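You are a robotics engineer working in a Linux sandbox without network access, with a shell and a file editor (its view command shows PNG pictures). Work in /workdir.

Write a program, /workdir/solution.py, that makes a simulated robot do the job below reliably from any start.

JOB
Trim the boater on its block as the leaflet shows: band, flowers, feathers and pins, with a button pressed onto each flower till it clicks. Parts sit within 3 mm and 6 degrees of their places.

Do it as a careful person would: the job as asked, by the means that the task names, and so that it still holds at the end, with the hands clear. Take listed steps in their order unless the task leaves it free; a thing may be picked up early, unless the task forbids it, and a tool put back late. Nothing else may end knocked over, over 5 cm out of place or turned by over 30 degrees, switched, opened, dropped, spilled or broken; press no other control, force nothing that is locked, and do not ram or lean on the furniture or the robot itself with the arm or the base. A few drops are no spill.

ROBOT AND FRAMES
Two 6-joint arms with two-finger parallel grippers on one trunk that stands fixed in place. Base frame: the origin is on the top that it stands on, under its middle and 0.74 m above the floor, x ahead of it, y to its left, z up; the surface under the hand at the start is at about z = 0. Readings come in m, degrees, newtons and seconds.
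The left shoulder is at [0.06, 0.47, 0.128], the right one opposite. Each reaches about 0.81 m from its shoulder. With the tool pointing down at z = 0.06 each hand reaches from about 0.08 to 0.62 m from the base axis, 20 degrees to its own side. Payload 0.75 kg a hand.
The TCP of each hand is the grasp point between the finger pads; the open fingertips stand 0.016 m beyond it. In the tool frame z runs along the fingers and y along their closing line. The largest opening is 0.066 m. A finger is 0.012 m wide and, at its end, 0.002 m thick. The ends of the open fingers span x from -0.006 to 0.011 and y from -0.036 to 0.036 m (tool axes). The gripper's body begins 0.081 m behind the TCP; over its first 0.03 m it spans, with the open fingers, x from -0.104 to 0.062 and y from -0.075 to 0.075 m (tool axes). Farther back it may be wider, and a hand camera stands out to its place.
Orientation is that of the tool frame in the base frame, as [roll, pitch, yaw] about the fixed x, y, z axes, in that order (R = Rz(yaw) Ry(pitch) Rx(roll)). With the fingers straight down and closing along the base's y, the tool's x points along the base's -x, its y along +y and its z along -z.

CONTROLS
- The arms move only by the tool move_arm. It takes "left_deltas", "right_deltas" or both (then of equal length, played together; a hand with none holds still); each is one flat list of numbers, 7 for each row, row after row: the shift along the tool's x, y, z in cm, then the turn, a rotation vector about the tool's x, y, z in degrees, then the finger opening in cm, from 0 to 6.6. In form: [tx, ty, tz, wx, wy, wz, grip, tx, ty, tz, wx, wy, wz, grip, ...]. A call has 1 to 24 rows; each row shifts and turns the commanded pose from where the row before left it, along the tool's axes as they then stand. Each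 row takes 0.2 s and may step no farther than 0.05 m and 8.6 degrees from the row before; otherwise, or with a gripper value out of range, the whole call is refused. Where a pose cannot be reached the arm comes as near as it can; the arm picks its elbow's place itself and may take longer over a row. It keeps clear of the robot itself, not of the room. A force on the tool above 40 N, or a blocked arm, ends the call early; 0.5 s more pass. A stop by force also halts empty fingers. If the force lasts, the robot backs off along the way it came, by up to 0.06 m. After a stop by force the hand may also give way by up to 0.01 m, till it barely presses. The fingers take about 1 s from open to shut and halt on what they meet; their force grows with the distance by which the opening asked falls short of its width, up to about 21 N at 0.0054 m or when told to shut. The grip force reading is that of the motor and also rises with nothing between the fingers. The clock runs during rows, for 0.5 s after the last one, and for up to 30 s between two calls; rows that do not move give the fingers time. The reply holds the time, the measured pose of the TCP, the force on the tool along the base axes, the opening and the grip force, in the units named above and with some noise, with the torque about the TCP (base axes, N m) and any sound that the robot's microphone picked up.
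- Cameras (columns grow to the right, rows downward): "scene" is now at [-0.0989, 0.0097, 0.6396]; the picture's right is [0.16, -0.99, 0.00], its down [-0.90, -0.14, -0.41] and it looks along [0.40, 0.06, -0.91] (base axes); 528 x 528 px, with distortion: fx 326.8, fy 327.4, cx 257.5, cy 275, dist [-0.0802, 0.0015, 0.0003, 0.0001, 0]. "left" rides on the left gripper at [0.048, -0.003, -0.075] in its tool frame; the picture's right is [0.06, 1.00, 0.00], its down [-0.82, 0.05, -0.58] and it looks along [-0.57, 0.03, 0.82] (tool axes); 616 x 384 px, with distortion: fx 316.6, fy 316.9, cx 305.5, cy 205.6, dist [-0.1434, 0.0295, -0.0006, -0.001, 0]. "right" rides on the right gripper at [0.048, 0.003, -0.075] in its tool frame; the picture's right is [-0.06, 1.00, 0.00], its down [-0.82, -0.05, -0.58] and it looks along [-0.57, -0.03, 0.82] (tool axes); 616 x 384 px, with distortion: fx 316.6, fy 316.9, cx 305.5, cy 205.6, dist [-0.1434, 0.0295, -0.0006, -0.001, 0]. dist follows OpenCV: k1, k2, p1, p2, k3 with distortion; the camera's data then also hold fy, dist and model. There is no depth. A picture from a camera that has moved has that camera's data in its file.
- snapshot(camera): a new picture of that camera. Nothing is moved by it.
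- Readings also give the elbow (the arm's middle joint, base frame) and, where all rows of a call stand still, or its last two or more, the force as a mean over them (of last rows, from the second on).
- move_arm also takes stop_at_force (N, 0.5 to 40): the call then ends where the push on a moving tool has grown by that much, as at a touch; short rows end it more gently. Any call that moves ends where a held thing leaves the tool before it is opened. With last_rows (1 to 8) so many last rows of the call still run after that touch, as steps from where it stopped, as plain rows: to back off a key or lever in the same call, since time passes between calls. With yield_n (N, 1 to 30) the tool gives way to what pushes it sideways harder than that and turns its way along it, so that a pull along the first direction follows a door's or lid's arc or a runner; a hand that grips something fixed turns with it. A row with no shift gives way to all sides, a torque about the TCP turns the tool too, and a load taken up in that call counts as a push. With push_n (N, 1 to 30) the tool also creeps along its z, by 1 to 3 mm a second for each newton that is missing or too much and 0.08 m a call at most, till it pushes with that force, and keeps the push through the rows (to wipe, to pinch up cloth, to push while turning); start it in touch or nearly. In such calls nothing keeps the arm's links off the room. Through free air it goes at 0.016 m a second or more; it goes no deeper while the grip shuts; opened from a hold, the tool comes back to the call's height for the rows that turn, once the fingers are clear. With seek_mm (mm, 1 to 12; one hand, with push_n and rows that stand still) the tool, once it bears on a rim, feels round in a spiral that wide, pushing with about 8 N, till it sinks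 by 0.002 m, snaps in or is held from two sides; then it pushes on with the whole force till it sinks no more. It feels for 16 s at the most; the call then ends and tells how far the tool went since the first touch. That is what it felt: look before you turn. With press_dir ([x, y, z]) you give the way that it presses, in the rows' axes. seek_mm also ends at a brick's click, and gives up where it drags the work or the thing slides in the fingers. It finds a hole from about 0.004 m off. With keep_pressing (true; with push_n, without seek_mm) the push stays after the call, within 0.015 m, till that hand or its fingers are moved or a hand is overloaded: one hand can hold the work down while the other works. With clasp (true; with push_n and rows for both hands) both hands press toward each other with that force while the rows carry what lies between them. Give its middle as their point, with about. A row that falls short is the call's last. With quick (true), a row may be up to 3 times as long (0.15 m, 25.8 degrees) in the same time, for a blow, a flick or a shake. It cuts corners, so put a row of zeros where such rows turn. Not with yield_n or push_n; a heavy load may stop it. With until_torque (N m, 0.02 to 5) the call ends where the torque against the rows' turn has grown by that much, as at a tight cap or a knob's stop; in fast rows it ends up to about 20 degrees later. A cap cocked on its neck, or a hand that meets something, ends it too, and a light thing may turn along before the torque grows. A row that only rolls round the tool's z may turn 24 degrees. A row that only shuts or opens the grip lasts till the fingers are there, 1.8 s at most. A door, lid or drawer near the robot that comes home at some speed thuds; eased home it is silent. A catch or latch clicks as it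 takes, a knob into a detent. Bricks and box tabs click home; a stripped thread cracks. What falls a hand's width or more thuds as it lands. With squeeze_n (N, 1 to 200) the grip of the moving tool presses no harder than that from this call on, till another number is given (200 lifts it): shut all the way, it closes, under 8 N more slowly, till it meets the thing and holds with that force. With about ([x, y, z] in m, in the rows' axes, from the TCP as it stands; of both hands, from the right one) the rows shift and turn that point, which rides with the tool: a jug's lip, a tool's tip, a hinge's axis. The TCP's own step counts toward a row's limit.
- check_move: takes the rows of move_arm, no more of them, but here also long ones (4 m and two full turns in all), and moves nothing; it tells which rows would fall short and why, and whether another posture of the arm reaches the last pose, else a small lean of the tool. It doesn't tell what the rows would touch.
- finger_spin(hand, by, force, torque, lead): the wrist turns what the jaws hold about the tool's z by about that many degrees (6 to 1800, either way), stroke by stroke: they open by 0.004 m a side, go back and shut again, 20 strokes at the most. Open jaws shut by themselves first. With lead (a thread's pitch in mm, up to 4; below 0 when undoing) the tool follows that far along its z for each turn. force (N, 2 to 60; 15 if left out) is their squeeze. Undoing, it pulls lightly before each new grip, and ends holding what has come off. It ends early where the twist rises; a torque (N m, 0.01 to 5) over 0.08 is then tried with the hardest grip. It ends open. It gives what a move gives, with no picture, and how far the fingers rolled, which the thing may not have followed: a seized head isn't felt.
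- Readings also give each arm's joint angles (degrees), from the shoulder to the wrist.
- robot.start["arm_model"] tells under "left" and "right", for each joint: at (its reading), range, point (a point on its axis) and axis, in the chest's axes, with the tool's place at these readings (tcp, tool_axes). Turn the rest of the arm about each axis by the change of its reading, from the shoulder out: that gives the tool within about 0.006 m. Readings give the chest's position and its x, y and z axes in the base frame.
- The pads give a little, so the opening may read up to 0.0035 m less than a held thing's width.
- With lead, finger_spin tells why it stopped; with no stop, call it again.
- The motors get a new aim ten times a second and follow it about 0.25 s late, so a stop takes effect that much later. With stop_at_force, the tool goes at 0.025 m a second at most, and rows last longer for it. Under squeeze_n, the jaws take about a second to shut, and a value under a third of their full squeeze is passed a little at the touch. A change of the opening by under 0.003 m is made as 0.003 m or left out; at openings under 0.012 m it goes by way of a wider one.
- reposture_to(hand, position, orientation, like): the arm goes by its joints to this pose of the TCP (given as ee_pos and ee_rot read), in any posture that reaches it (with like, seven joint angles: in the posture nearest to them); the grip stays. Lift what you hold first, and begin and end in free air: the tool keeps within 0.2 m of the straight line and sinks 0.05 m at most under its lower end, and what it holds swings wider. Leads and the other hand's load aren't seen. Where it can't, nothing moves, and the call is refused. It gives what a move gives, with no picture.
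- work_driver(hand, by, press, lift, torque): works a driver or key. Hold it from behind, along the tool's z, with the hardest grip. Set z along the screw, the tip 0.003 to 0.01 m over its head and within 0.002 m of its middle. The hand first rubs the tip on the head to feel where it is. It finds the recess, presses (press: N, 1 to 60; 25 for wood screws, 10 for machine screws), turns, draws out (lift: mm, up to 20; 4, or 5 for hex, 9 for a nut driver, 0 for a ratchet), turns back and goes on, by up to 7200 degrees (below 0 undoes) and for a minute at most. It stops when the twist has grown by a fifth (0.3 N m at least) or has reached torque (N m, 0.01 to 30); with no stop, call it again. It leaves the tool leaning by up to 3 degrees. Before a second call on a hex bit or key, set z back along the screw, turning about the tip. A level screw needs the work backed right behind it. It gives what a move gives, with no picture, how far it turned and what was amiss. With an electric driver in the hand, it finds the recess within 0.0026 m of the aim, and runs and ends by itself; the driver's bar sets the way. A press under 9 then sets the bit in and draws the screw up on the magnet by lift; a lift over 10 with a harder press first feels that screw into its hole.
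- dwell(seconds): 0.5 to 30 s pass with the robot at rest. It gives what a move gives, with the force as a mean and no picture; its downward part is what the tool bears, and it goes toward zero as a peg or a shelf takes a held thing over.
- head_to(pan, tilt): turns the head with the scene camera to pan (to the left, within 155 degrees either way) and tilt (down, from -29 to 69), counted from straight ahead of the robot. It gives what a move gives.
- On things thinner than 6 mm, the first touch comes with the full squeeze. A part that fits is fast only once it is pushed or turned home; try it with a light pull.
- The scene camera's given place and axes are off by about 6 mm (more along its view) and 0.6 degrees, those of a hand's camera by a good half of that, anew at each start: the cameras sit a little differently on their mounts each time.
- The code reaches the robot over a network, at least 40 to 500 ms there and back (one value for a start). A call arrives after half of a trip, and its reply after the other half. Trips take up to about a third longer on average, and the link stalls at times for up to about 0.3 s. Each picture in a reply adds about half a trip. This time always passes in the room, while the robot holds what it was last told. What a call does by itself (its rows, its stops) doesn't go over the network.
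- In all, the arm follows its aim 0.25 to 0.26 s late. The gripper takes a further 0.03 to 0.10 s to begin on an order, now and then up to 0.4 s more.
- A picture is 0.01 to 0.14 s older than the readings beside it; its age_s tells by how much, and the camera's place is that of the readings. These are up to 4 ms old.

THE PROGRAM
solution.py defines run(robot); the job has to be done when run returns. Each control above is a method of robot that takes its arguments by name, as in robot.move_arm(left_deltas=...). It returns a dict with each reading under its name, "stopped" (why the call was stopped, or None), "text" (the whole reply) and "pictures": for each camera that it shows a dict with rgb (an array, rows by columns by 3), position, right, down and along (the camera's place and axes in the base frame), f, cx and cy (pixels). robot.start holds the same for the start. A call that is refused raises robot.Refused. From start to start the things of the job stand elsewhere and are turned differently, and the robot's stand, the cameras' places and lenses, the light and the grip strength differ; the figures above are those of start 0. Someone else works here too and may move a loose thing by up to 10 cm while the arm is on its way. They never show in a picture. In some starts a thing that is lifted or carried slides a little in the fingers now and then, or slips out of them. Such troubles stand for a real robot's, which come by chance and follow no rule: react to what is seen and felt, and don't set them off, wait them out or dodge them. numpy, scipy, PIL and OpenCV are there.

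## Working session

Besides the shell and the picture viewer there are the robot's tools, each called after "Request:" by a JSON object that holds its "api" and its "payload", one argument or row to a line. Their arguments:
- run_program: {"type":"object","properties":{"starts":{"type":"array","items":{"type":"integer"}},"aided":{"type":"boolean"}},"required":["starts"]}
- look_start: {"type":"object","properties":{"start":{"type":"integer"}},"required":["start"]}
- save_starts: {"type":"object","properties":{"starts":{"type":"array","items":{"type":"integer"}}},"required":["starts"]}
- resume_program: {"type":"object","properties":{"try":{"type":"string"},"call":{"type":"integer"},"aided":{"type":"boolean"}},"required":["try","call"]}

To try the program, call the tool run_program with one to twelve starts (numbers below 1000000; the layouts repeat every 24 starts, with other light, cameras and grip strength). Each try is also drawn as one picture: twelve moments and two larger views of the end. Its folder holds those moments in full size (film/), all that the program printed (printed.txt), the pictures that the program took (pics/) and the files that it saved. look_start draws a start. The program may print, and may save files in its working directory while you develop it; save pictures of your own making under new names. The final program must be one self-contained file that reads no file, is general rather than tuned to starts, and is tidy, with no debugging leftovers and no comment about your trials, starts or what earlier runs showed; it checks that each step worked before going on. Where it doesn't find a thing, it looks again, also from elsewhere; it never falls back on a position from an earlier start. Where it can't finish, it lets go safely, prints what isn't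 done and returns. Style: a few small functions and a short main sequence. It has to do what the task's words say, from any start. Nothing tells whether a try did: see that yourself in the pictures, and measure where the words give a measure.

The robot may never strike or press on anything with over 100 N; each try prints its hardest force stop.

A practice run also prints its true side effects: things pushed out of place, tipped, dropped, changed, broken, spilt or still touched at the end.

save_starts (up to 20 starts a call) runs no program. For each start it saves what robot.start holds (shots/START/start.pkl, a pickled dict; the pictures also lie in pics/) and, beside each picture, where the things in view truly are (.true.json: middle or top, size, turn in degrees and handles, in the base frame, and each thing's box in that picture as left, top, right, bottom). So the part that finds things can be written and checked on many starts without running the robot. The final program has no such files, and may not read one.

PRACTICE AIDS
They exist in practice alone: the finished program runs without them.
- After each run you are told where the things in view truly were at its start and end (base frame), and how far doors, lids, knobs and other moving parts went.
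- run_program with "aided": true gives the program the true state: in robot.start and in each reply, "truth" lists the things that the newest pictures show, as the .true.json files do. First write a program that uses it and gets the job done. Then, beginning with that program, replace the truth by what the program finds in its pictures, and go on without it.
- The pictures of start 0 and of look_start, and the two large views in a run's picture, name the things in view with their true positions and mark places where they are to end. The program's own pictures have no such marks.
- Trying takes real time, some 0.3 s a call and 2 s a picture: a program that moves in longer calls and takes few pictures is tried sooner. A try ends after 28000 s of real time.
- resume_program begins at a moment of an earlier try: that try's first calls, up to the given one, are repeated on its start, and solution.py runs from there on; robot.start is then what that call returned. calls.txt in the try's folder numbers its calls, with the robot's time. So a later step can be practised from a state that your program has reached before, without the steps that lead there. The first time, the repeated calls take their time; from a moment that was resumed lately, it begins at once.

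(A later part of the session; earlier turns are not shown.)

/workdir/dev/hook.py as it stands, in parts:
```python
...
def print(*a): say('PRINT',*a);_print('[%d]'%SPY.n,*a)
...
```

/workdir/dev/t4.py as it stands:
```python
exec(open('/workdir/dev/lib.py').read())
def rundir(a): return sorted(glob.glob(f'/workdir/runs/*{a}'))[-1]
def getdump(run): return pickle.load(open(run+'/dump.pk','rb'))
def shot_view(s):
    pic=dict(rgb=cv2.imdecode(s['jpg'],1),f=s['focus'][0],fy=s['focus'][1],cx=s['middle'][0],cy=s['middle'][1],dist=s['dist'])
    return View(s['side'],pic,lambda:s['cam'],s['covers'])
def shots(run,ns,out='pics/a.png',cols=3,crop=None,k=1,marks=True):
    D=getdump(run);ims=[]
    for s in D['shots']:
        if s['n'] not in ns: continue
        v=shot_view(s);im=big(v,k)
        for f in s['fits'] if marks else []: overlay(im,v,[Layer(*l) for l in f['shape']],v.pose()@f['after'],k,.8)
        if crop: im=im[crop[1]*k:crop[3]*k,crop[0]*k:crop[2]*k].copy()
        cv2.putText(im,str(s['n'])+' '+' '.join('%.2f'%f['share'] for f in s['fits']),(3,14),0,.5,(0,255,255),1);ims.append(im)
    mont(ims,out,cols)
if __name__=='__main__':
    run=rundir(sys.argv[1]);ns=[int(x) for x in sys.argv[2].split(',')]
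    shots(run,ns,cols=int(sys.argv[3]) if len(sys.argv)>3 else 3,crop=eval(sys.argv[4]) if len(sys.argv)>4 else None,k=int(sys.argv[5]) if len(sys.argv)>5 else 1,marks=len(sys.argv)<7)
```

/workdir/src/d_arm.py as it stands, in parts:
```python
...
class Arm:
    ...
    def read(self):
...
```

View /workdir/start0/pics/000_scene.png

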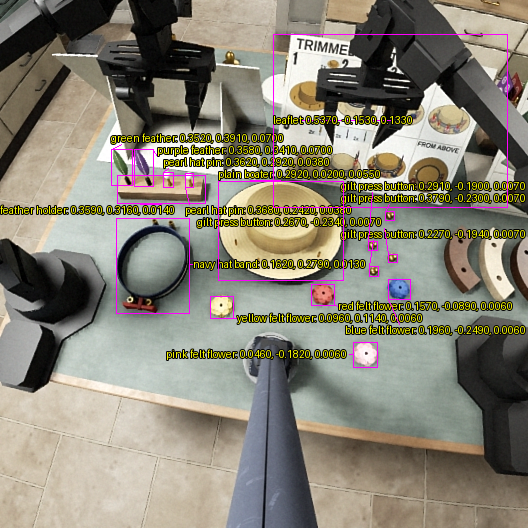

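```bash
cd /workdir && ls pics | head -80; ls runs; cat runs/022_start59/log.txt | tail -80 | cut -c1-220
```

```text
a.png
b.png
c.png
m0.png
m1.png
002_start1
004_start0
005_start0
006_start0
006_start7
007_start0
008_start12
009_start0
010_start0
011_start0
012_start0
013_start0
014_start0
015_start24
016_start26
016_start28
016_start36
016_start37
016_start40
018_start0
019_start0
020_start49
020_start52
020_start57
020_start62
021_start0
022_start49
022_start59
022_start61
022_start62
023_start61
024_start61
025_start59
[133]  let go [ -0.8   0.2   0.3   0.2   1.1 -30.1] hat [292. -31.  55.] -90.0 0 band [293. -36.  38.] -89.0 0
[133] GRIP second pin left 0 0.4
[135]    first l 1.00(0.8) 1.00(0.9) 1.00(0.2) second pin [378.2 188.3  28.1] yaw -89.0 tilt 0.1 TRUE [378. 188.  38.] -89.0 0
[135] GRIP second pin left 0 0.3
[137]    glance l 1.00(0.5) 0.70(0.3) 1.00(0.2) second pin [378.2 188.3  28.2] yaw -89.1 tilt 0.1 TRUE [378. 188.  38.] -89.0 0
[144]    descend left -1.5 [-0.  -0.   1.5 -0.4 -0.3 -0.2] [0.5, 0.6, -0.3]
[145]  closed 13.4 [ 0.5 -0.1  2.  -0.2  0.1 -0.2]
[148]    hold l 1.00(0.1) 0.79(0.3) 0.89(1.0) second pin [377.5 190.2  83.3] yaw -89.1 tilt 1.5 TRUE [377. 189.  93.] -89.0 1 | in hand [0.  0.7 1.9 1.4 0.4 0.1] w13.4
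[150]    hold l 0.98(0.7) 0.89(0.1) 0.93(0.3) second pin [274.9  63.4 107.8] yaw -88.3 tilt 0.5 TRUE [275.  63. 118.] -90.0 0 | in hand [ 0.3  0.8  2.1  1.2 -0.   1.1] w13.4
[154]    descend left -0.0 [ 0.1 -0.7  0.1 -0.   0.1  0.2] [-0.9, 0.4, 3.1]
[155]    hold l 0.98(0.1) 0.89(0.1) 0.73(0.7) second pin [272.3  64.   81.7] yaw -89.1 tilt 0.9 TRUE [272.  63.  93.] -91.0 0 | in hand [0.1 0.7 1.4 0.9 0.6 1.8] w13.4
[158]    descend left -0.2 [-0.7  0.5  0.2  0.2  0.9 -0. ] [-2.1, 2.5, 0.3]
[163]    descend left 0.4 [-1.2  0.7 -0.3  0.4  0.9 -0. ] [0.3, -0.4, 2.9]
[164]    hold l 0.96(0.5) 0.82(0.3) 0.78(2.0) second pin [273.5  64.7  51.9] yaw -89.7 tilt 3.0 TRUE [273.  62.  62.] -92.0 0 | in hand [-1.5  0.7  2.6  0.8  2.5  1.6] w13.4
[168]    glance l 0.99(0.5) 0.79(0.2) 0.92(0.9) second pin [273.4  64.1  50.7] yaw -89.5 tilt 2.4 TRUE [273.  62.  61.] -92.0 0
[168]  let go [-0.7  0.1  0.4 -0.   2.2 -0. ] hat [292. -31.  55.] -90.0 0 band [293. -36.  38.] -89.0 0
[168] GRIP green feather left 2 8.6
[173]    first l 0.96(4.7) 0.99(0.8) 0.95(0.4) green feather [375.9 338.7  28.2] yaw -88.0 tilt 0.8 TRUE [377. 338.  70.] -89.0 0
[173] GRIP green feather left 3 8.0
[175]    glance l 0.97(1.6) 0.87(0.3) 0.81(0.6) green feather [375.9 338.8  28.3] yaw -87.9 tilt 0.4 TRUE [377. 338.  70.] -89.0 0
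[178]    descend left 0.5 [-0.3 -0.1 -0.4  0.1  0.3  0.1] [0.9, 0.6, 2.1]
[179]  closed 3.2 [-0.1 -0.1 -0.2 -0.1 -0.2  0.3]
[182]    hold l 0.95(0.5) 0.96(0.2) 0.80(1.8) green feather [377.  337.3  88.2] yaw -86.5 tilt 2.2 TRUE [378. 337. 130.] -88.0 1 | in hand [ 1.2 -1.3 -0.3 -0.  -2.   1.1] w3.2
[182]  meeting 21 4.3 [250.   0. 170.] -90.00000000000001
[187]    hold l 0.00(0.0) 0.00(0.0) 0.76(0.1) green feather [250.8  -0.  171.1] yaw -89.3 tilt 0.4 TRUE [253.  -1. 213.] -91.0 1 | in hand [ 1.3 -1.3 -0.3 -0.1 -2.1  1.7] w3.2
[190]    glance r 0.00(0.0) 0.00(0.0) 0.96(2.0) green feather [251.4   0.3 172.2] yaw -89.5 tilt 2.4 TRUE [253.  -2. 214.] -91.0 1
[192]    glance r 0.00(0.0) 0.00(0.0) 0.95(0.3) green feather [251.5   0.2 172.3] yaw -89.5 tilt 2.4 TRUE [253.  -2. 214.] -91.0 1
[195]    descend left -2.8 [ 2.5 -0.   1.1 -0.2  0.7  0.8] [-0.7, -6.5, 0.5]
[196]  closed 8.3 [ 0.2 -0.   3.5  1.2 -0.1  0.4]
[205]    hold r 1.00(0.8) 0.57(1.5) 0.67(0.0) 0.68(0.8) green feather [ 275.4 -130.3  104.5] yaw -1.8 tilt 1.6 TRUE [ 275. -128.  146.] -1.0 1 | in hand [ 0.2 -0.8  3.4  2.4  0.2 -1.3] w7.7
[208]    descend left -0.9 [ 0.6  1.2  0.7 -0.3  0.9  0.4] [1.2, -0.7, 2.8]
[209]    hold r 0.98(0.7) 0.80(0.5) 0.61(0.0) 0.60(0.3) green feather [ 274.6 -127.2   82.5] yaw 2.4 tilt 1.2 TRUE [ 273. -123.  124.] 2.0 3 | in hand [ 0.4 -1.1  3.4  2.4  0.2  0.3] w7.7
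[211]    descend left 1.1 [-1.3 -1.5 -0.  -1.1  0.5  2. ] [0.9, 0.1, 2.7]
[214]   !! move_arm heard: thud
[216]    descend left 0.1 [-0.5 -0.9  0.5 -1.2  1.1  1.7] [1.5, -1.0, 2.5]
[217]    hold r 0.99(1.2) 0.49(0.0) 0.43(0.0) 0.47(5.7) green feather [ 278.2 -130.    53.4] yaw 2.7 tilt 5.8 TRUE [ 274. -120.   95.] 14.0 4 | in hand [ 2.9 -5.8  5.4 -1.1 -2.3  1.9] w7.6
[221]    glance r 0.93(0.7) 0.56(1.8) 0.81(3.6) green feather [ 275.5 -123.3   50.7] yaw 6.0 tilt 3.2 TRUE [ 274. -119.   93.] 14.0 4
[221]  let go [ 3.   1.5 -0.4 -3.   0.1  6.7] hat [292. -30.  55.] -92.0 0 band [292. -34.  38.] -89.0 0
[225]    glance r 0.97(1.4) 0.83(1.4) 0.57(0.8) green feather [ 275.  -123.2   51.1] yaw 7.8 tilt 4.3 TRUE [ 274. -119.   93.] 14.0 4
[227]    glance r 0.93(0.3) 0.85(0.4) 0.49(0.7) green feather [ 274.8 -123.3   51.1] yaw 8.4 tilt 4.3 TRUE [ 273. -120.   93.] 14.0 4
[234]    descend left -3.0 [ 1.2 -0.8  2.7  0.  -0.6 -0.1] [0.5, 0.3, 0.8]
[235]  closed 3.2 [ 0.2  0.1  2.9 -0.1 -0.6 -0. ]
[239]    glance r 0.90(0.2) 0.67(0.7) 0.36(0.0) green feather [ 274.4 -124.2   50.8] yaw 0.4 tilt 0.3 TRUE [ 276. -120.   93.] 0.0 5
[239]  let go [0. 0. 0. 0. 0. 0.] hat [292. -30.  55.] -92.0 0 band [292. -34.  38.] -89.0 0
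[243]    inspect 0.98(0.6) 0.82(0.3) 0.68(1.4) green feather [ 275.3 -123.5   51.9] yaw 3.8 tilt 1.2 TRUE [ 276. -120.   93.] 0.0 5
[243] GRIP purple feather left 3 8.2
[246]    first l 0.97(1.8) 0.99(0.7) 0.94(0.4) purple feather [376.5 288.6  28.3] yaw -88.6 tilt 0.6 TRUE [377. 288.  70.] -89.0 0
[246] GRIP purple feather left 3 7.6
[248]    glance l 0.95(0.7) 0.80(0.3) 0.92(0.2) purple feather [376.6 288.7  28.4] yaw -88.7 tilt 1.1 TRUE [377. 288.  70.] -89.0 0
[253]    descend left -0.8 [ 1.2 -0.4 -0.3 -0.   0.6  0.2] [0.0, 0.8, -0.1]
[254]  closed 3.4 [ 2.  -0.1  1.3 -0.1 -0.8 -0.1]
[257]    hold l 0.97(0.7) 0.87(0.2) 0.92(2.0) purple feather [379.2 287.5  87.2] yaw -86.9 tilt 2.6 TRUE [380. 288. 129.] -87.0 0 | in hand [ 3.5 -1.4  1.  -0.3 -2.2  1. ] w3.4
[257]  meeting 21 4.1 [250.   0. 170.] -90.00000000000001
[262]    hold l 0.00(0.0) 0.00(0.0) 0.88(0.4) purple feather [252.8  -0.5 169.4] yaw -89.8 tilt 0.7 TRUE [254.  -1. 211.] -90.0 2 | in hand [ 3.8 -1.4  0.8 -0.3 -2.8  1.3] w3.4
[265]    glance r 0.00(0.0) 0.00(0.0) 0.97(1.3) purple feather [253.    0.4 170.3] yaw -90.1 tilt 2.7 TRUE [255.  -2. 212.] -90.0 2
[267]    glance r 0.00(0.0) 0.00(0.0) 0.91(0.1) purple feather [252.9   0.3 170.4] yaw -90.1 tilt 2.8 TRUE [255.  -2. 212.] -90.0 2
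[271]    descend left -1.1 [ 0.8  0.   0.6  0.3  0.8 -0.4] [-0.4, -0.5, 0.4]
[272]  closed 8.4 [-0.  -0.1  1.7  0.7  0.8  0.1]
[282]    hold r 0.89(1.0) 0.92(0.6) 0.70(0.0) 0.72(1.7) purple feather [ 315.1 -125.8  109.2] yaw 0.5 tilt 1.7 TRUE [ 313. -123.  150.] 1.0 1 | in hand [ 0.7 -1.6  1.7 -0.1 -0.6 -0.3] w7.8
[286]    descend left -0.4 [ 0.   0.1  0.8 -0.   0.3  0.3] [-2.0, -1.4, 2.2]
[287]    hold r 0.94(0.4) 0.79(0.2) 0.73(1.5) purple feather [ 310.7 -121.9   82.8] yaw 1.7 tilt 1.9 TRUE [ 311. -121.  124.] 1.0 1 | in hand [ 0.1 -0.3  1.7  2.   0.2  0.7] w7.8
[289]    descend left -0.8 [ 1.1 -0.2 -0.2 -0.3 -0.9  0.6] [-1.2, -0.3, 0.6]
[294]    descend left 0.3 [ 0.2  0.5 -0.7 -0.1 -1.   0. ] [-1.2, -2.4, 4.5]
[295]    hold r 0.97(0.8) 0.74(1.3) 0.65(0.0) 0.63(3.0) purple feather [ 313.1 -126.6   51.8] yaw 0.8 tilt 3.5 TRUE [ 312. -122.   93.] 1.0 1 | in hand [ 1.  -3.1  1.6 -2.1 -1.3  0.5] w8.0
[299]    glance r 0.93(0.4) 0.84(0.4) 0.84(0.9) purple feather [ 312.7 -123.8   51.6] yaw -2.8 tilt 1.2 TRUE [ 311. -122.   93.] 1.0 1
[299]  let go [ 0.1  0.7 -0.  -0.6 -0.6 -4. ] hat [292. -30.  55.] -92.0 0 band [291. -34.  38.] -89.0 0
[304]    glance r 1.00(0.4) 0.60(0.8) 0.78(0.5) purple feather [ 312.3 -123.3   51.5] yaw -2.5 tilt 0.9 TRUE [ 311. -122.   93.] 1.0 1
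[306]    glance r 0.98(0.4) 0.91(0.7) 0.84(0.9) purple feather [ 312.3 -123.2   51.3] yaw -1.3 tilt 0.8 TRUE [ 311. -122.   93.] 1.0 1
[311]    descend left -1.0 [ 0.5 -0.   0.9  0.  -0.1  0.2] [-0.6, 1.2, 2.9]
[312]  closed 3.4 [ 0.1  0.1  1.9 -0.  -0.1  0.2]
[316]    glance r 0.99(0.6) 0.60(1.0) 0.89(1.0) purple feather [ 312.7 -123.4   51.2] yaw -1.5 tilt 1.1 TRUE [ 312. -123.   93.] 2.0 0
[316]  let go [-0.1 -0.9 -0.1  0.5 -0.9 -3.3] hat [292. -30.  55.] -92.0 0 band [292. -34.  38.] -89.0 0
[321] extra 0.96(0.5) 0.78(2.9) 0.48(0.0) 0.56(0.4) green feather [ 275.6 -123.    51.8] yaw 3.8 tilt 1.3 TRUE [ 274. -123.   93.] -2.0 0 purple feather [ 312.9 -123.5   50.6] yaw -1.0 tilt 0.9 TRUE [ 312. -123.   93.] 2
[323] extra 0.95(0.3) 0.74(0.1) 0.43(0.0) 0.61(0.2) green feather [ 275.6 -123.    51.8] yaw 3.7 tilt 1.3 TRUE [ 274. -123.   93.] -2.0 0 purple feather [ 312.9 -123.5   50.7] yaw -0.6 tilt 0.9 TRUE [ 312. -123.   93.] 2
[325] extra 0.97(0.1) 0.74(0.1) 0.42(0.0) 0.63(0.0) green feather [ 275.6 -123.    51.8] yaw 3.7 tilt 1.3 TRUE [ 274. -123.   93.] -2.0 0 purple feather [ 312.8 -123.5   50.7] yaw -0.3 tilt 0.8 TRUE [ 312. -123.   93.] 2
[327] extra 0.95(0.1) 0.82(0.1) 0.50(0.0) 0.63(0.1) green feather [ 275.6 -123.1   51.8] yaw 3.7 tilt 1.3 TRUE [ 274. -123.   93.] -2.0 0 purple feather [ 312.8 -123.5   50.7] yaw -0.1 tilt 0.8 TRUE [ 312. -123.   93.] 2
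[332] extra 0.93(0.7) 0.79(2.2) 0.69(1.2) 0.58(0.9) green feather [ 274.6 -124.5   52.4] yaw -3.3 tilt 0.3 TRUE [ 274. -123.   93.] -2.0 0 purple feather [ 312.7 -123.3   50.1] yaw 0.0 tilt 0.4 TRUE [ 312. -123.   93.] 2
[334] PRINT The boater is trimmed.
[335] PRINT hat yaw -2 | bba 0,-1,0 y3 t0 | fpi 49,-22,-30 y0 t86 BAD | spi 87,-24,-30 y0 t86 BAD | gfe 4,0,0 y0 t0 BAD | pfe 4,2,0 y4 t0 BAD
[335] PRINT calls 335 pictures 71 time 615.4 cpu 44
```

```bash
cd /workdir && python3 - <<'P'
exec(open('/workdir/dev/t4.py').read().split("if __name__")[0])
D=getdump(rundir('019_start0'))
print([(s['n'],s['side']) for s in D['shots'][:12]])
s=D['shots'][0]
im=cv2.imdecode(s['jpg'],1)[:, :, ::-1]
print(im.shape)
cv2.imwrite('pics/a.png',cv2.resize(im[10:230,220:480],None,fx=4.5,fy=4.5,interpolation=cv2.INTER_CUBIC))
P
```

```text
[(5, 'scene'), (8, 'right'), (10, 'right'), (12, 'right'), (15, 'left'), (17, 'left'), (19, 'left'), (21, 'scene'), (24, 'left'), (26, 'left'), (34, 'left'), (38, 'left')]
(528, 528, 3)
```

View /workdir/pics/a.png

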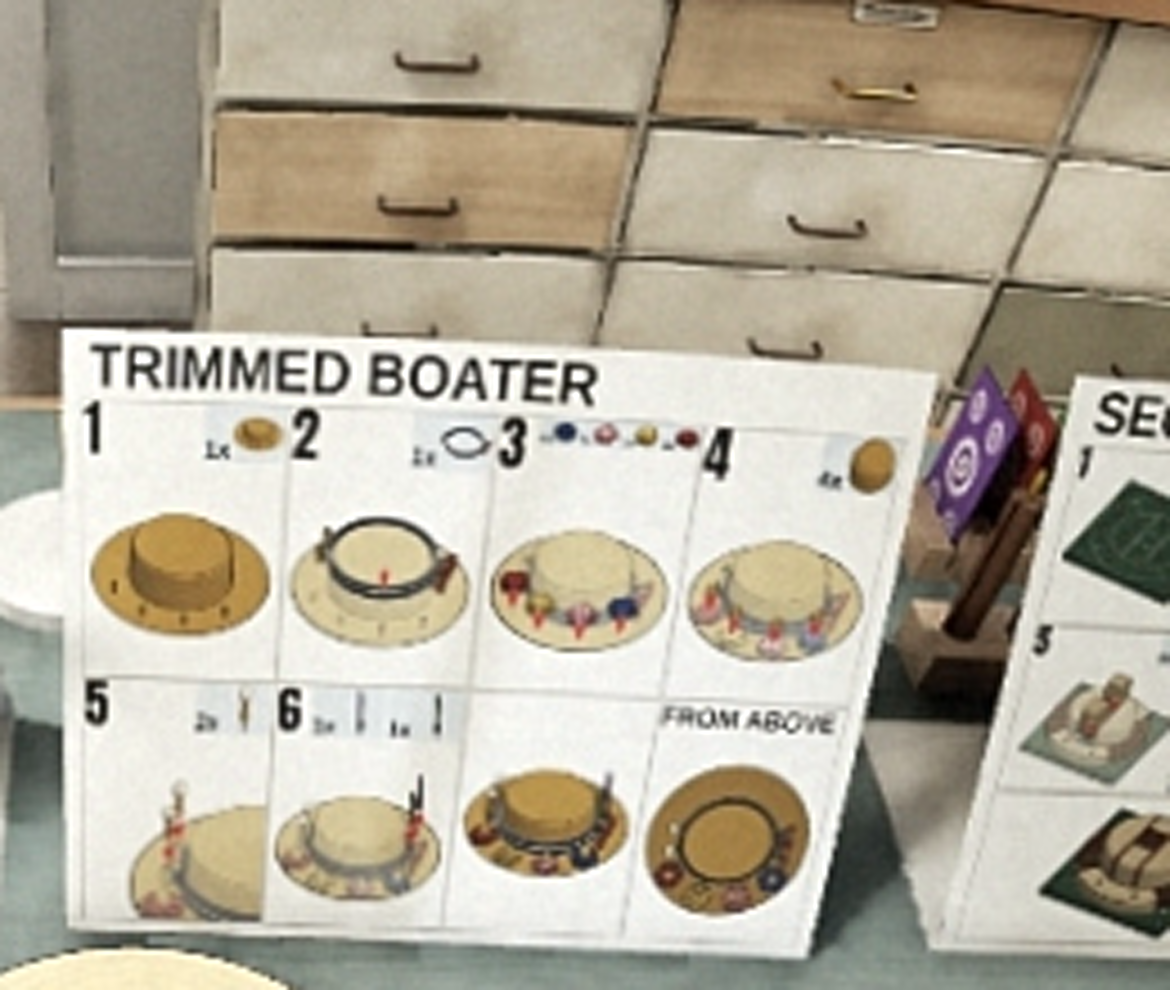

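```bash
cd /workdir && grep -n "GRIP red flower" runs/019_start0/log.txt; awk '/GRIP red flower /{p=1} /GRIP yellow flower /{p=0} p' runs/019_start0/log.txt | cut -c1-200; awk '/GRIP red flower.s/{p=1} /GRIP pink flower.s/{p=0} p' runs/019_start0/log.txt | cut -c1-200; head -40 runs/022_start61/log.txt | cut -c1-200
```

```text
19:[61] GRIP red flower left 1 3.4
21:[65] GRIP red flower left 0 3.7
23:[67] GRIP red flower left 0 3.6
82:[212] GRIP red flower's button right 1 6.2
84:[214] GRIP red flower's button right 1 6.1
[61] GRIP red flower left 1 3.4
[65]    first l 1.00(0.2) 1.00(1.8) red flower [159.  -90.1   0. ] yaw 23.2 tilt 0.0 TRUE [157. -89.   6.] -156.0 0
[65] GRIP red flower left 0 3.7
[67]    first l 0.00(0.0) 1.00(0.7) red flower [158.9 -90.6   0.1] yaw 23.2 tilt 0.0 TRUE [157. -89.   6.] -156.0 0
[67] GRIP red flower left 0 3.6
[69]    glance l 0.00(0.0) 0.00(0.0) 0.99(0.4) red flower [159.1 -90.6   0.1] yaw 23.3 tilt 0.1 TRUE [157. -89.   6.] -156.0 0
[76]    descend left -3.1 [ 0.6 -0.5  3.1  0.4  0.3 -0.3]
[77]  closed 40.1 [ 0.1  0.   2.2  0.3 -0.3 -0.4]
[80]    glance l 0.00(0.0) 0.00(0.0) 0.96(0.7) red flower [159.7 -96.8  71.3] yaw -156.6 tilt 1.1 TRUE [157. -95.  77.] -156.0 1
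[84]    glance l 0.97(0.5) 1.00(0.3) 0.92(0.1) red flower [232.5 103.5  79.9] yaw 150.6 tilt 0.6 TRUE [229. 107.  84.] 151.0 1
[89]    descend left 0.8 [ 0.5  0.8 -0.8  0.   0.1  0.3]
[90]    glance l 1.00(0.2) 0.96(0.1) 0.90(0.0) red flower [232.1 102.7  55.3] yaw 151.0 tilt 0.6 TRUE [228. 106.  60.] 151.0 0
[95]    descend left -1.2 [-0.3  0.3  1.3 -0.2  0.8  0. ]
[98]    sink 19.6 left 1.4 [0.5, -1.5, 3.7]
[102]    glance l 0.92(0.6) 0.98(0.4) 0.98(1.3) red flower [232.5 103.1  25.9] yaw 149.3 tilt 0.5 TRUE [229. 106.  31.] 150.0 0
[102]  let go [  0.5  -0.5   0.9  -0.2  -0.4 117.9]
[212] GRIP red flower's button right 1 6.2
[214]    first r 0.97(0.6) 0.90(0.8) 0.96(0.4) 0.00(0.0) red flower's button [ 228.3 -195.5   -0. ] yaw -0.0 tilt 0.0 TRUE [ 227. -194.    7.] 107.0 0
[214] GRIP red flower's button right 1 6.1
[216]    glance r 0.75(0.1) 0.00(0.0) 0.95(0.2) red flower's button [ 228.4 -195.6   -0.1] yaw -1.2 tilt 0.0 TRUE [ 227. -194.    7.] 107.0 0
[220]    descend left 0.3 [-0.1 -0.3 -0.3  0.1 -0.1  0. ]
[221]  closed 16.4 [-0.6  0.   0.1  0.   0.3  0.1]
[224]    glance r 0.97(0.2) 0.43(0.0) 0.93(1.0) red flower's button [ 211.2 -197.    66.4] yaw -1.1 tilt 5.8 TRUE [ 210. -195.   74.] 107.0 1
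[229]    glance r 0.47(0.0) 0.21(0.0) 1.00(0.8) red flower's button [229.8 101.8  75.3] yaw 120.2 tilt 5.7 TRUE [228. 103.  83.] -130.0 6
[233]    descend left -0.3 [-0.2 -0.   0.4 -0.2  0.1  0.4]
[234]    glance r 0.74(1.2) 0.00(0.0) 0.93(0.1) red flower's button [232.4 102.8  54.7] yaw 120.8 tilt 1.0 TRUE [229. 105.  62.] -130.0 2
[240]    descend left -4.2 [ 1.4  0.5  4.  -0.4 -1.1  0.3]
[241]    sink 5.6 left 0.2 [2.5, 6.2, 1.5]
[245]    glance r 0.85(0.5) 0.50(0.0) 0.52(0.9) red flower's button [231.5 104.2  36.8] yaw 120.6 tilt 0.2 TRUE [229. 106.  45.] -129.0 0
[245]  let go [ -0.5   0.5  -0.    0.4   0.4 119.4]
[251]    glance l 0.97(0.5) 0.85(2.3) 0.94(1.0) red flower's button [231.8 103.4  37.5] yaw 121.4 tilt 1.0 TRUE [229. 106.  45.] -129.0 0
[257]    descend left -1.2 [-0.  -0.   1.2  0.6 -0.2  0.2]
[261]   !! move_arm None heard: snap
[262]  pressed
[262] GRIP yellow flower's button right 0 5.5
[266]    first r 0.27(0.0) 1.00(1.3) yellow flower's button [ 381.2 -232.4   -0. ] yaw -0.1 tilt 0.0 TRUE [ 379. -230.    7.] 63.0 0
[266] GRIP yellow flower's button right 0 5.1
[268]    glance r 0.00(0.0) 0.02(0.0) 0.90(0.3) yellow flower's button [ 381.2 -232.4   -0. ] yaw -0.6 tilt 0.0 TRUE [ 379. -230.    7.] 63.0 0
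[276]    descend left -1.9 [ 1.1  0.1  1.9 -0.3  0.   0.5]
[277]  closed 16.9 [ 0.8 -0.   1.6 -0.1  0.5  0.9]
[280]    glance r 0.31(0.0) 0.16(0.0) 1.00(0.3) yellow flower's button [ 392.5 -230.1   67.7] yaw 59.4 tilt 2.3 TRUE [ 391. -228.   75.] 65.0 2
[284]    glance r 0.70(0.7) 0.86(0.5) 1.00(0.3) yellow flower's button [198.5  48.7  76. ] yaw 151.1 tilt 1.1 TRUE [196.  51.  84.] 157.0 1
[288]    descend left 0.7 [-0.4  0.4 -0.7  0.   0.1 -0.2]
[289]    glance r 0.80(0.1) 0.00(0.0) 0.87(0.1) yellow flower's button [197.6  48.8  55.5] yaw 151.5 tilt 0.3 TRUE [195.  51.  63.] 158.0 2
[294]    descend left -3.4 [-0.3  0.4  3.4 -0.2 -0.4 -0.2]
[295]    sink 6.4 left 5.9 [-0.8, -1.2, 5.9]
[297]    glance r 0.65(0.5) 0.89(0.2) 1.00(0.3) yellow flower's button [197.   51.4  67.6] yaw 151.3 tilt 1.4 TRUE [194.  54.  75.] 158.0 1
[299]    descend left 16.8 [ -0.1  -0.6 -16.8   0.6  -0.2   0. ]
[300]    glance r 0.71(0.1) 0.90(0.1) 1.00(0.5) yellow flower's button [197.9  51.2  72. ] yaw 151.0 tilt 2.6 TRUE [195.  54.  79.] 157.0 2
[302]    descend left 20.5 [  2.6   0.4 -20.3   0.3   0.    0. ]
[305]    sink 30.3 left 16.6 [1.4, 3.0, 2.4]
[307]    glance r 0.70(0.3) 0.76(0.3) 0.93(1.2) yellow flower's button [198.   48.7  69.9] yaw 150.8 tilt 4.3 TRUE [195.  51.  76.] 157.0 5
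[309]    descend left 16.8 [  1.5  -0.5 -16.8   0.6  -0.1   0.1]
[310]    glance r 0.80(0.2) 0.88(0.2) 0.97(0.4) yellow flower's button [197.8  51.9  72. ] yaw 150.7 tilt 1.1 TRUE [195.  55.  78.] 157.0 10
[312]    descend left 19.8 [  4.3   0.5 -19.4   0.1  -0.1   0.1]
[313]    sink 29.6 left 28.3 [-0.7, 5.3, 3.0]
[314] PRINT the yellow flower's button does not go home; trying again
[317]    glance r 0.88(0.5) 0.91(0.4) 0.90(0.2) yellow flower's button [198.1  48.5  79.5] yaw 151.2 tilt 0.4 TRUE [195.  51.  85.] 158.0 11
[321]    descend left -1.9 [-0.3  0.2  1.8 -0.6 -0.   0.1]
[322]    glance r 0.80(0.2) 0.73(0.3) 1.00(0.4) yellow flower's button [197.9  50.7  52.9] yaw 150.3 tilt 1.0 TRUE [195.  53.  58.] 157.0 11
[327]    descend left -0.4 [-0.1 -0.4  0.4 -0.3 -0.9  0.5]
[329]    sink 9.4 left 3.0 [0.8, 5.1, 6.8]
[333]    glance r 0.94(0.5) 0.76(0.7) 0.94(0.6) yellow flower's button [198.2  51.3  36. ] yaw 152.3 tilt 1.1 TRUE [196.  53.  45.] 160.0 0
[333]  let go [ -0.1  -0.   -0.5  -0.6  -0.9 151.8]
[336]    glance r 0.82(0.2) 0.88(0.4) 0.93(1.5) yellow flower's button [198.2  51.3  37.5] yaw 152.0 tilt 1.8 TRUE [196.  53.  45.] 160.0 0
[344]    descend left -3.1 [ 0.3 -0.7  3.   0.  -0.2  0. ]
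[352]   !! move_arm None heard: snap
[353]  pressed
[4] survey hath(294,-33) holh(364,229) eas0(629,163) eas1(450,-261) eas2(433,-701) banb(129,247) redf(125,-161) yelf(236,-349) pinf(189,-247) bluf(52,-211) redb(296,-378) yelb(144,-364) pinb(394,-260)
[10] calibrated right ['0.91 0.95', '0.98 1.00', '0.98 1.00'] [ -0.3  -0.3  -0.1   1.   -3.6   1.1 -10.   -4.   -2.2  -0.    3.5   1.6   0.2  -0.1  -0. ]
[18] calibrated left ['0.97 1.00', '1.00 1.00', '0.95 1.00'] [ 0.4 -0.3 -0.4 -3.9 -1.5 -3.8  1.8  3.1 -2.8 -1.7  0.2  1.8  0.3 -0.1 -0.2]
[20] survey hath(294,-32) holh(363,230) eas0(628,164) eas1(450,-260) eas2(432,-700) banb(128,247) redf(125,-160) yelf(236,-348) pinf(189,-246) bluf(52,-210) redb(144,-364) yelb(296,-378) pinb(392,-258
[20] GRIP band left 11 9.3
[22]    first l 1.00(2.5) 0.94(2.7) band [130.3 246.9  -0.1] yaw -68.0 tilt 0.0 TRUE [127. 245.  13.] -68.0 0
[22] GRIP band left 11 8.9
[24]    glance l 0.00(0.0) 0.79(0.4) band [130.3 247.   -0.1] yaw -67.8 tilt 0.0 TRUE [127. 245.  13.] -68.0 0
[29]    descend left -0.6 [-0.2  0.7  0.6 -0.  -0.1 -0. ] [0.9, -0.4, 1.2]
[30]  closed 2.5 [-0.  -0.   0.8 -0.1  0.1  0.1]
[33]    hold l 0.00(0.0) 0.79(1.3) band [132.8 245.1  73.9] yaw -66.7 tilt 2.2 TRUE [130. 244.  87.] -67.0 1 | in hand [ 1.   0.6  0.9  0.8 -0.4  1.1] w2.5
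[33]  relay [125.  160.5   0. ]
[35]    hold l 1.00(0.8) 0.79(2.5) band [124.7 159.1  32. ] yaw -120.1 tilt 0.8 TRUE [120. 159.  47.] -120.0 1 | in hand [ 2.7  0.7 -0.9  0.8 -1.7  0.6] w2.5
[38]    descend left 1.5 [ 0.2  0.1 -1.3  0.1  0.1  0.2] [-0.4, 0.4, 2.7]
[39]    hold l 1.00(0.2) 0.81(0.2) band [125.4 161.   12.4] yaw -119.8 tilt 0.5 TRUE [120. 161.  28.] -120.0 2 | in hand [ 2.7  0.6 -1.   0.5 -1.5  1. ] w2.5
[42]    descend left 1.4 [-0.4  0.5 -0.9  0.4  0.   0.1] [0.4, 0.2, 1.6]
[45]    descend left 0.1 [-0.1  1.1  0.6  0.6  0.2 -0. ] [1.5, -2.0, 2.4]
[46]    hold l 0.93(0.3) 0.70(0.0) 0.28(0.0) band [125.7 160.    0. ] yaw -120.0 tilt 0.6 TRUE [121. 160.  16.] -121.0 2 | in hand [ 2.7  0.6 -1.   0.5 -1.6  1. ] w2.5
[50]    glance l 1.00(0.6) 0.75(2.3) band [125.5 161.3  -0.5] yaw -122.4 tilt 0.8 TRUE [121. 161.  13.] -121.0 0
[50]  let go  hat [292. -30.  55.] -90.0 0 band [121. 161.  13.] -121.0 0
[50] GRIP band left 2 1.7
[52]    first l 1.00(0.5) 0.92(0.4) band [125.6 161.1  -0.5] yaw -121.0 tilt 0.7 TRUE [121. 161.  13.] -121.0 0
[52] GRIP band left 2 1.6
[54]    glance l 0.00(0.0) 0.93(0.3) band [125.7 161.2  -0.5] yaw -120.9 tilt 0.6 TRUE [121. 161.  13.] -121.0 0
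[58]    descend left 0.3 [ 0.3  0.  -0.3  0.2 -0.1 -0.1] [1.5, -0.5, 3.2]
[59]  closed 48.1 [0.  0.2 0.  0.1 0.2 0.1]
[62]    hold l 1.00(0.1) 0.97(0.4) band [124.3 159.   72.8] yaw -121.4 tilt 1.2 TRUE [120. 159.  86.] -121.0 1 | in hand [-0.2  0.2 -0.3  0.   0.3  0.1] w48.1
[66]    hold l 1.00(0.4) 0.97(0.2) band [294.  -33.1 120.2] yaw -90.0 tilt 0.6 TRUE [293. -33. 134.] -90.0 0 | in hand [-0.2  0.2 -0.4  0.   0.4  0.1] w48.1
[71]    descend left -5.8 [ 1.8 -0.9  5.6  0.2  0.2 -0.2] [-3.9, 8.0, -1.6]
[72]    hold l 1.00(0.6) 0.98(0.1) band [292.7 -31.2  93. ] yaw -90.1 tilt 0.4 TRUE [291. -31. 107.] -90.0 0 | in hand [-0.2  0.2 -0.5 -0.   0.5  0.1] w48.1
[75]    descend left -0.3 [ 0.  -0.2  0.7  0.1 -0.3 -0.1] [1.1, -3.2, 2.3]
[83]    descend left 1.2 [-0.5  0.3 -0.7  0.1 -0.3 -0.1] [0.1, 0.4, 2.7]
[84]    hold l 0.97(0.4) 0.97(1.0) band [294.1 -34.   47.6] yaw -90.2 tilt 0.3 TRUE [293. -34.  62.] -90.0 1 | in hand [-0.2  0.2 -1.5  0.   0.9  0.1] w48.1
[87]    descend left 1.8 [-0.4  0.2 -2.2  0.   0.2  0. ] [0.2, -1.3, 2.8]
[88]    hold l 0.99(0.2) 0.98(0.2) band [293.7 -33.3  32.9] yaw -90.3 tilt 0.4 TRUE [292. -33.  48.] -90.0 0 | in hand [-0.2  0.  -1.7 -0.1  1.  -0. ] w48.1
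[90]    descend left 0.0 [-0.2  0.3 -0.7  0.4  0.4  0.3] [-0.1, 0.0, 3.3]
[91]    hold l 0.97(0.4) 0.96(0.0) band [293.3 -33.3  25.2] yaw -90.7 tilt 0.5 TRUE [291. -34.  40.] -90.0 0 | in hand [-0.2  0.  -1.7 -0.2  1.  -0. ] w48.1
[95]    glance l 0.99(0.6) 0.95(1.1) band [293.1 -33.5  24.3] yaw -90.6 tilt 0.3 TRUE [291. -34.  38.] -90.0 0
[95]  let go [ 0.3 -0.5 -0.8 -0.1  0.2 -0.4] hat [292. -30.  55.] -90.0 0 band [291. -34.  38.] -90.0 0
[95] GRIP first pin left 0 0.4
```

```bash
cd /workdir && python3 dev/t4.py 022_start59 221,239,243,316,323,332 2
```

```text
(no output)
```

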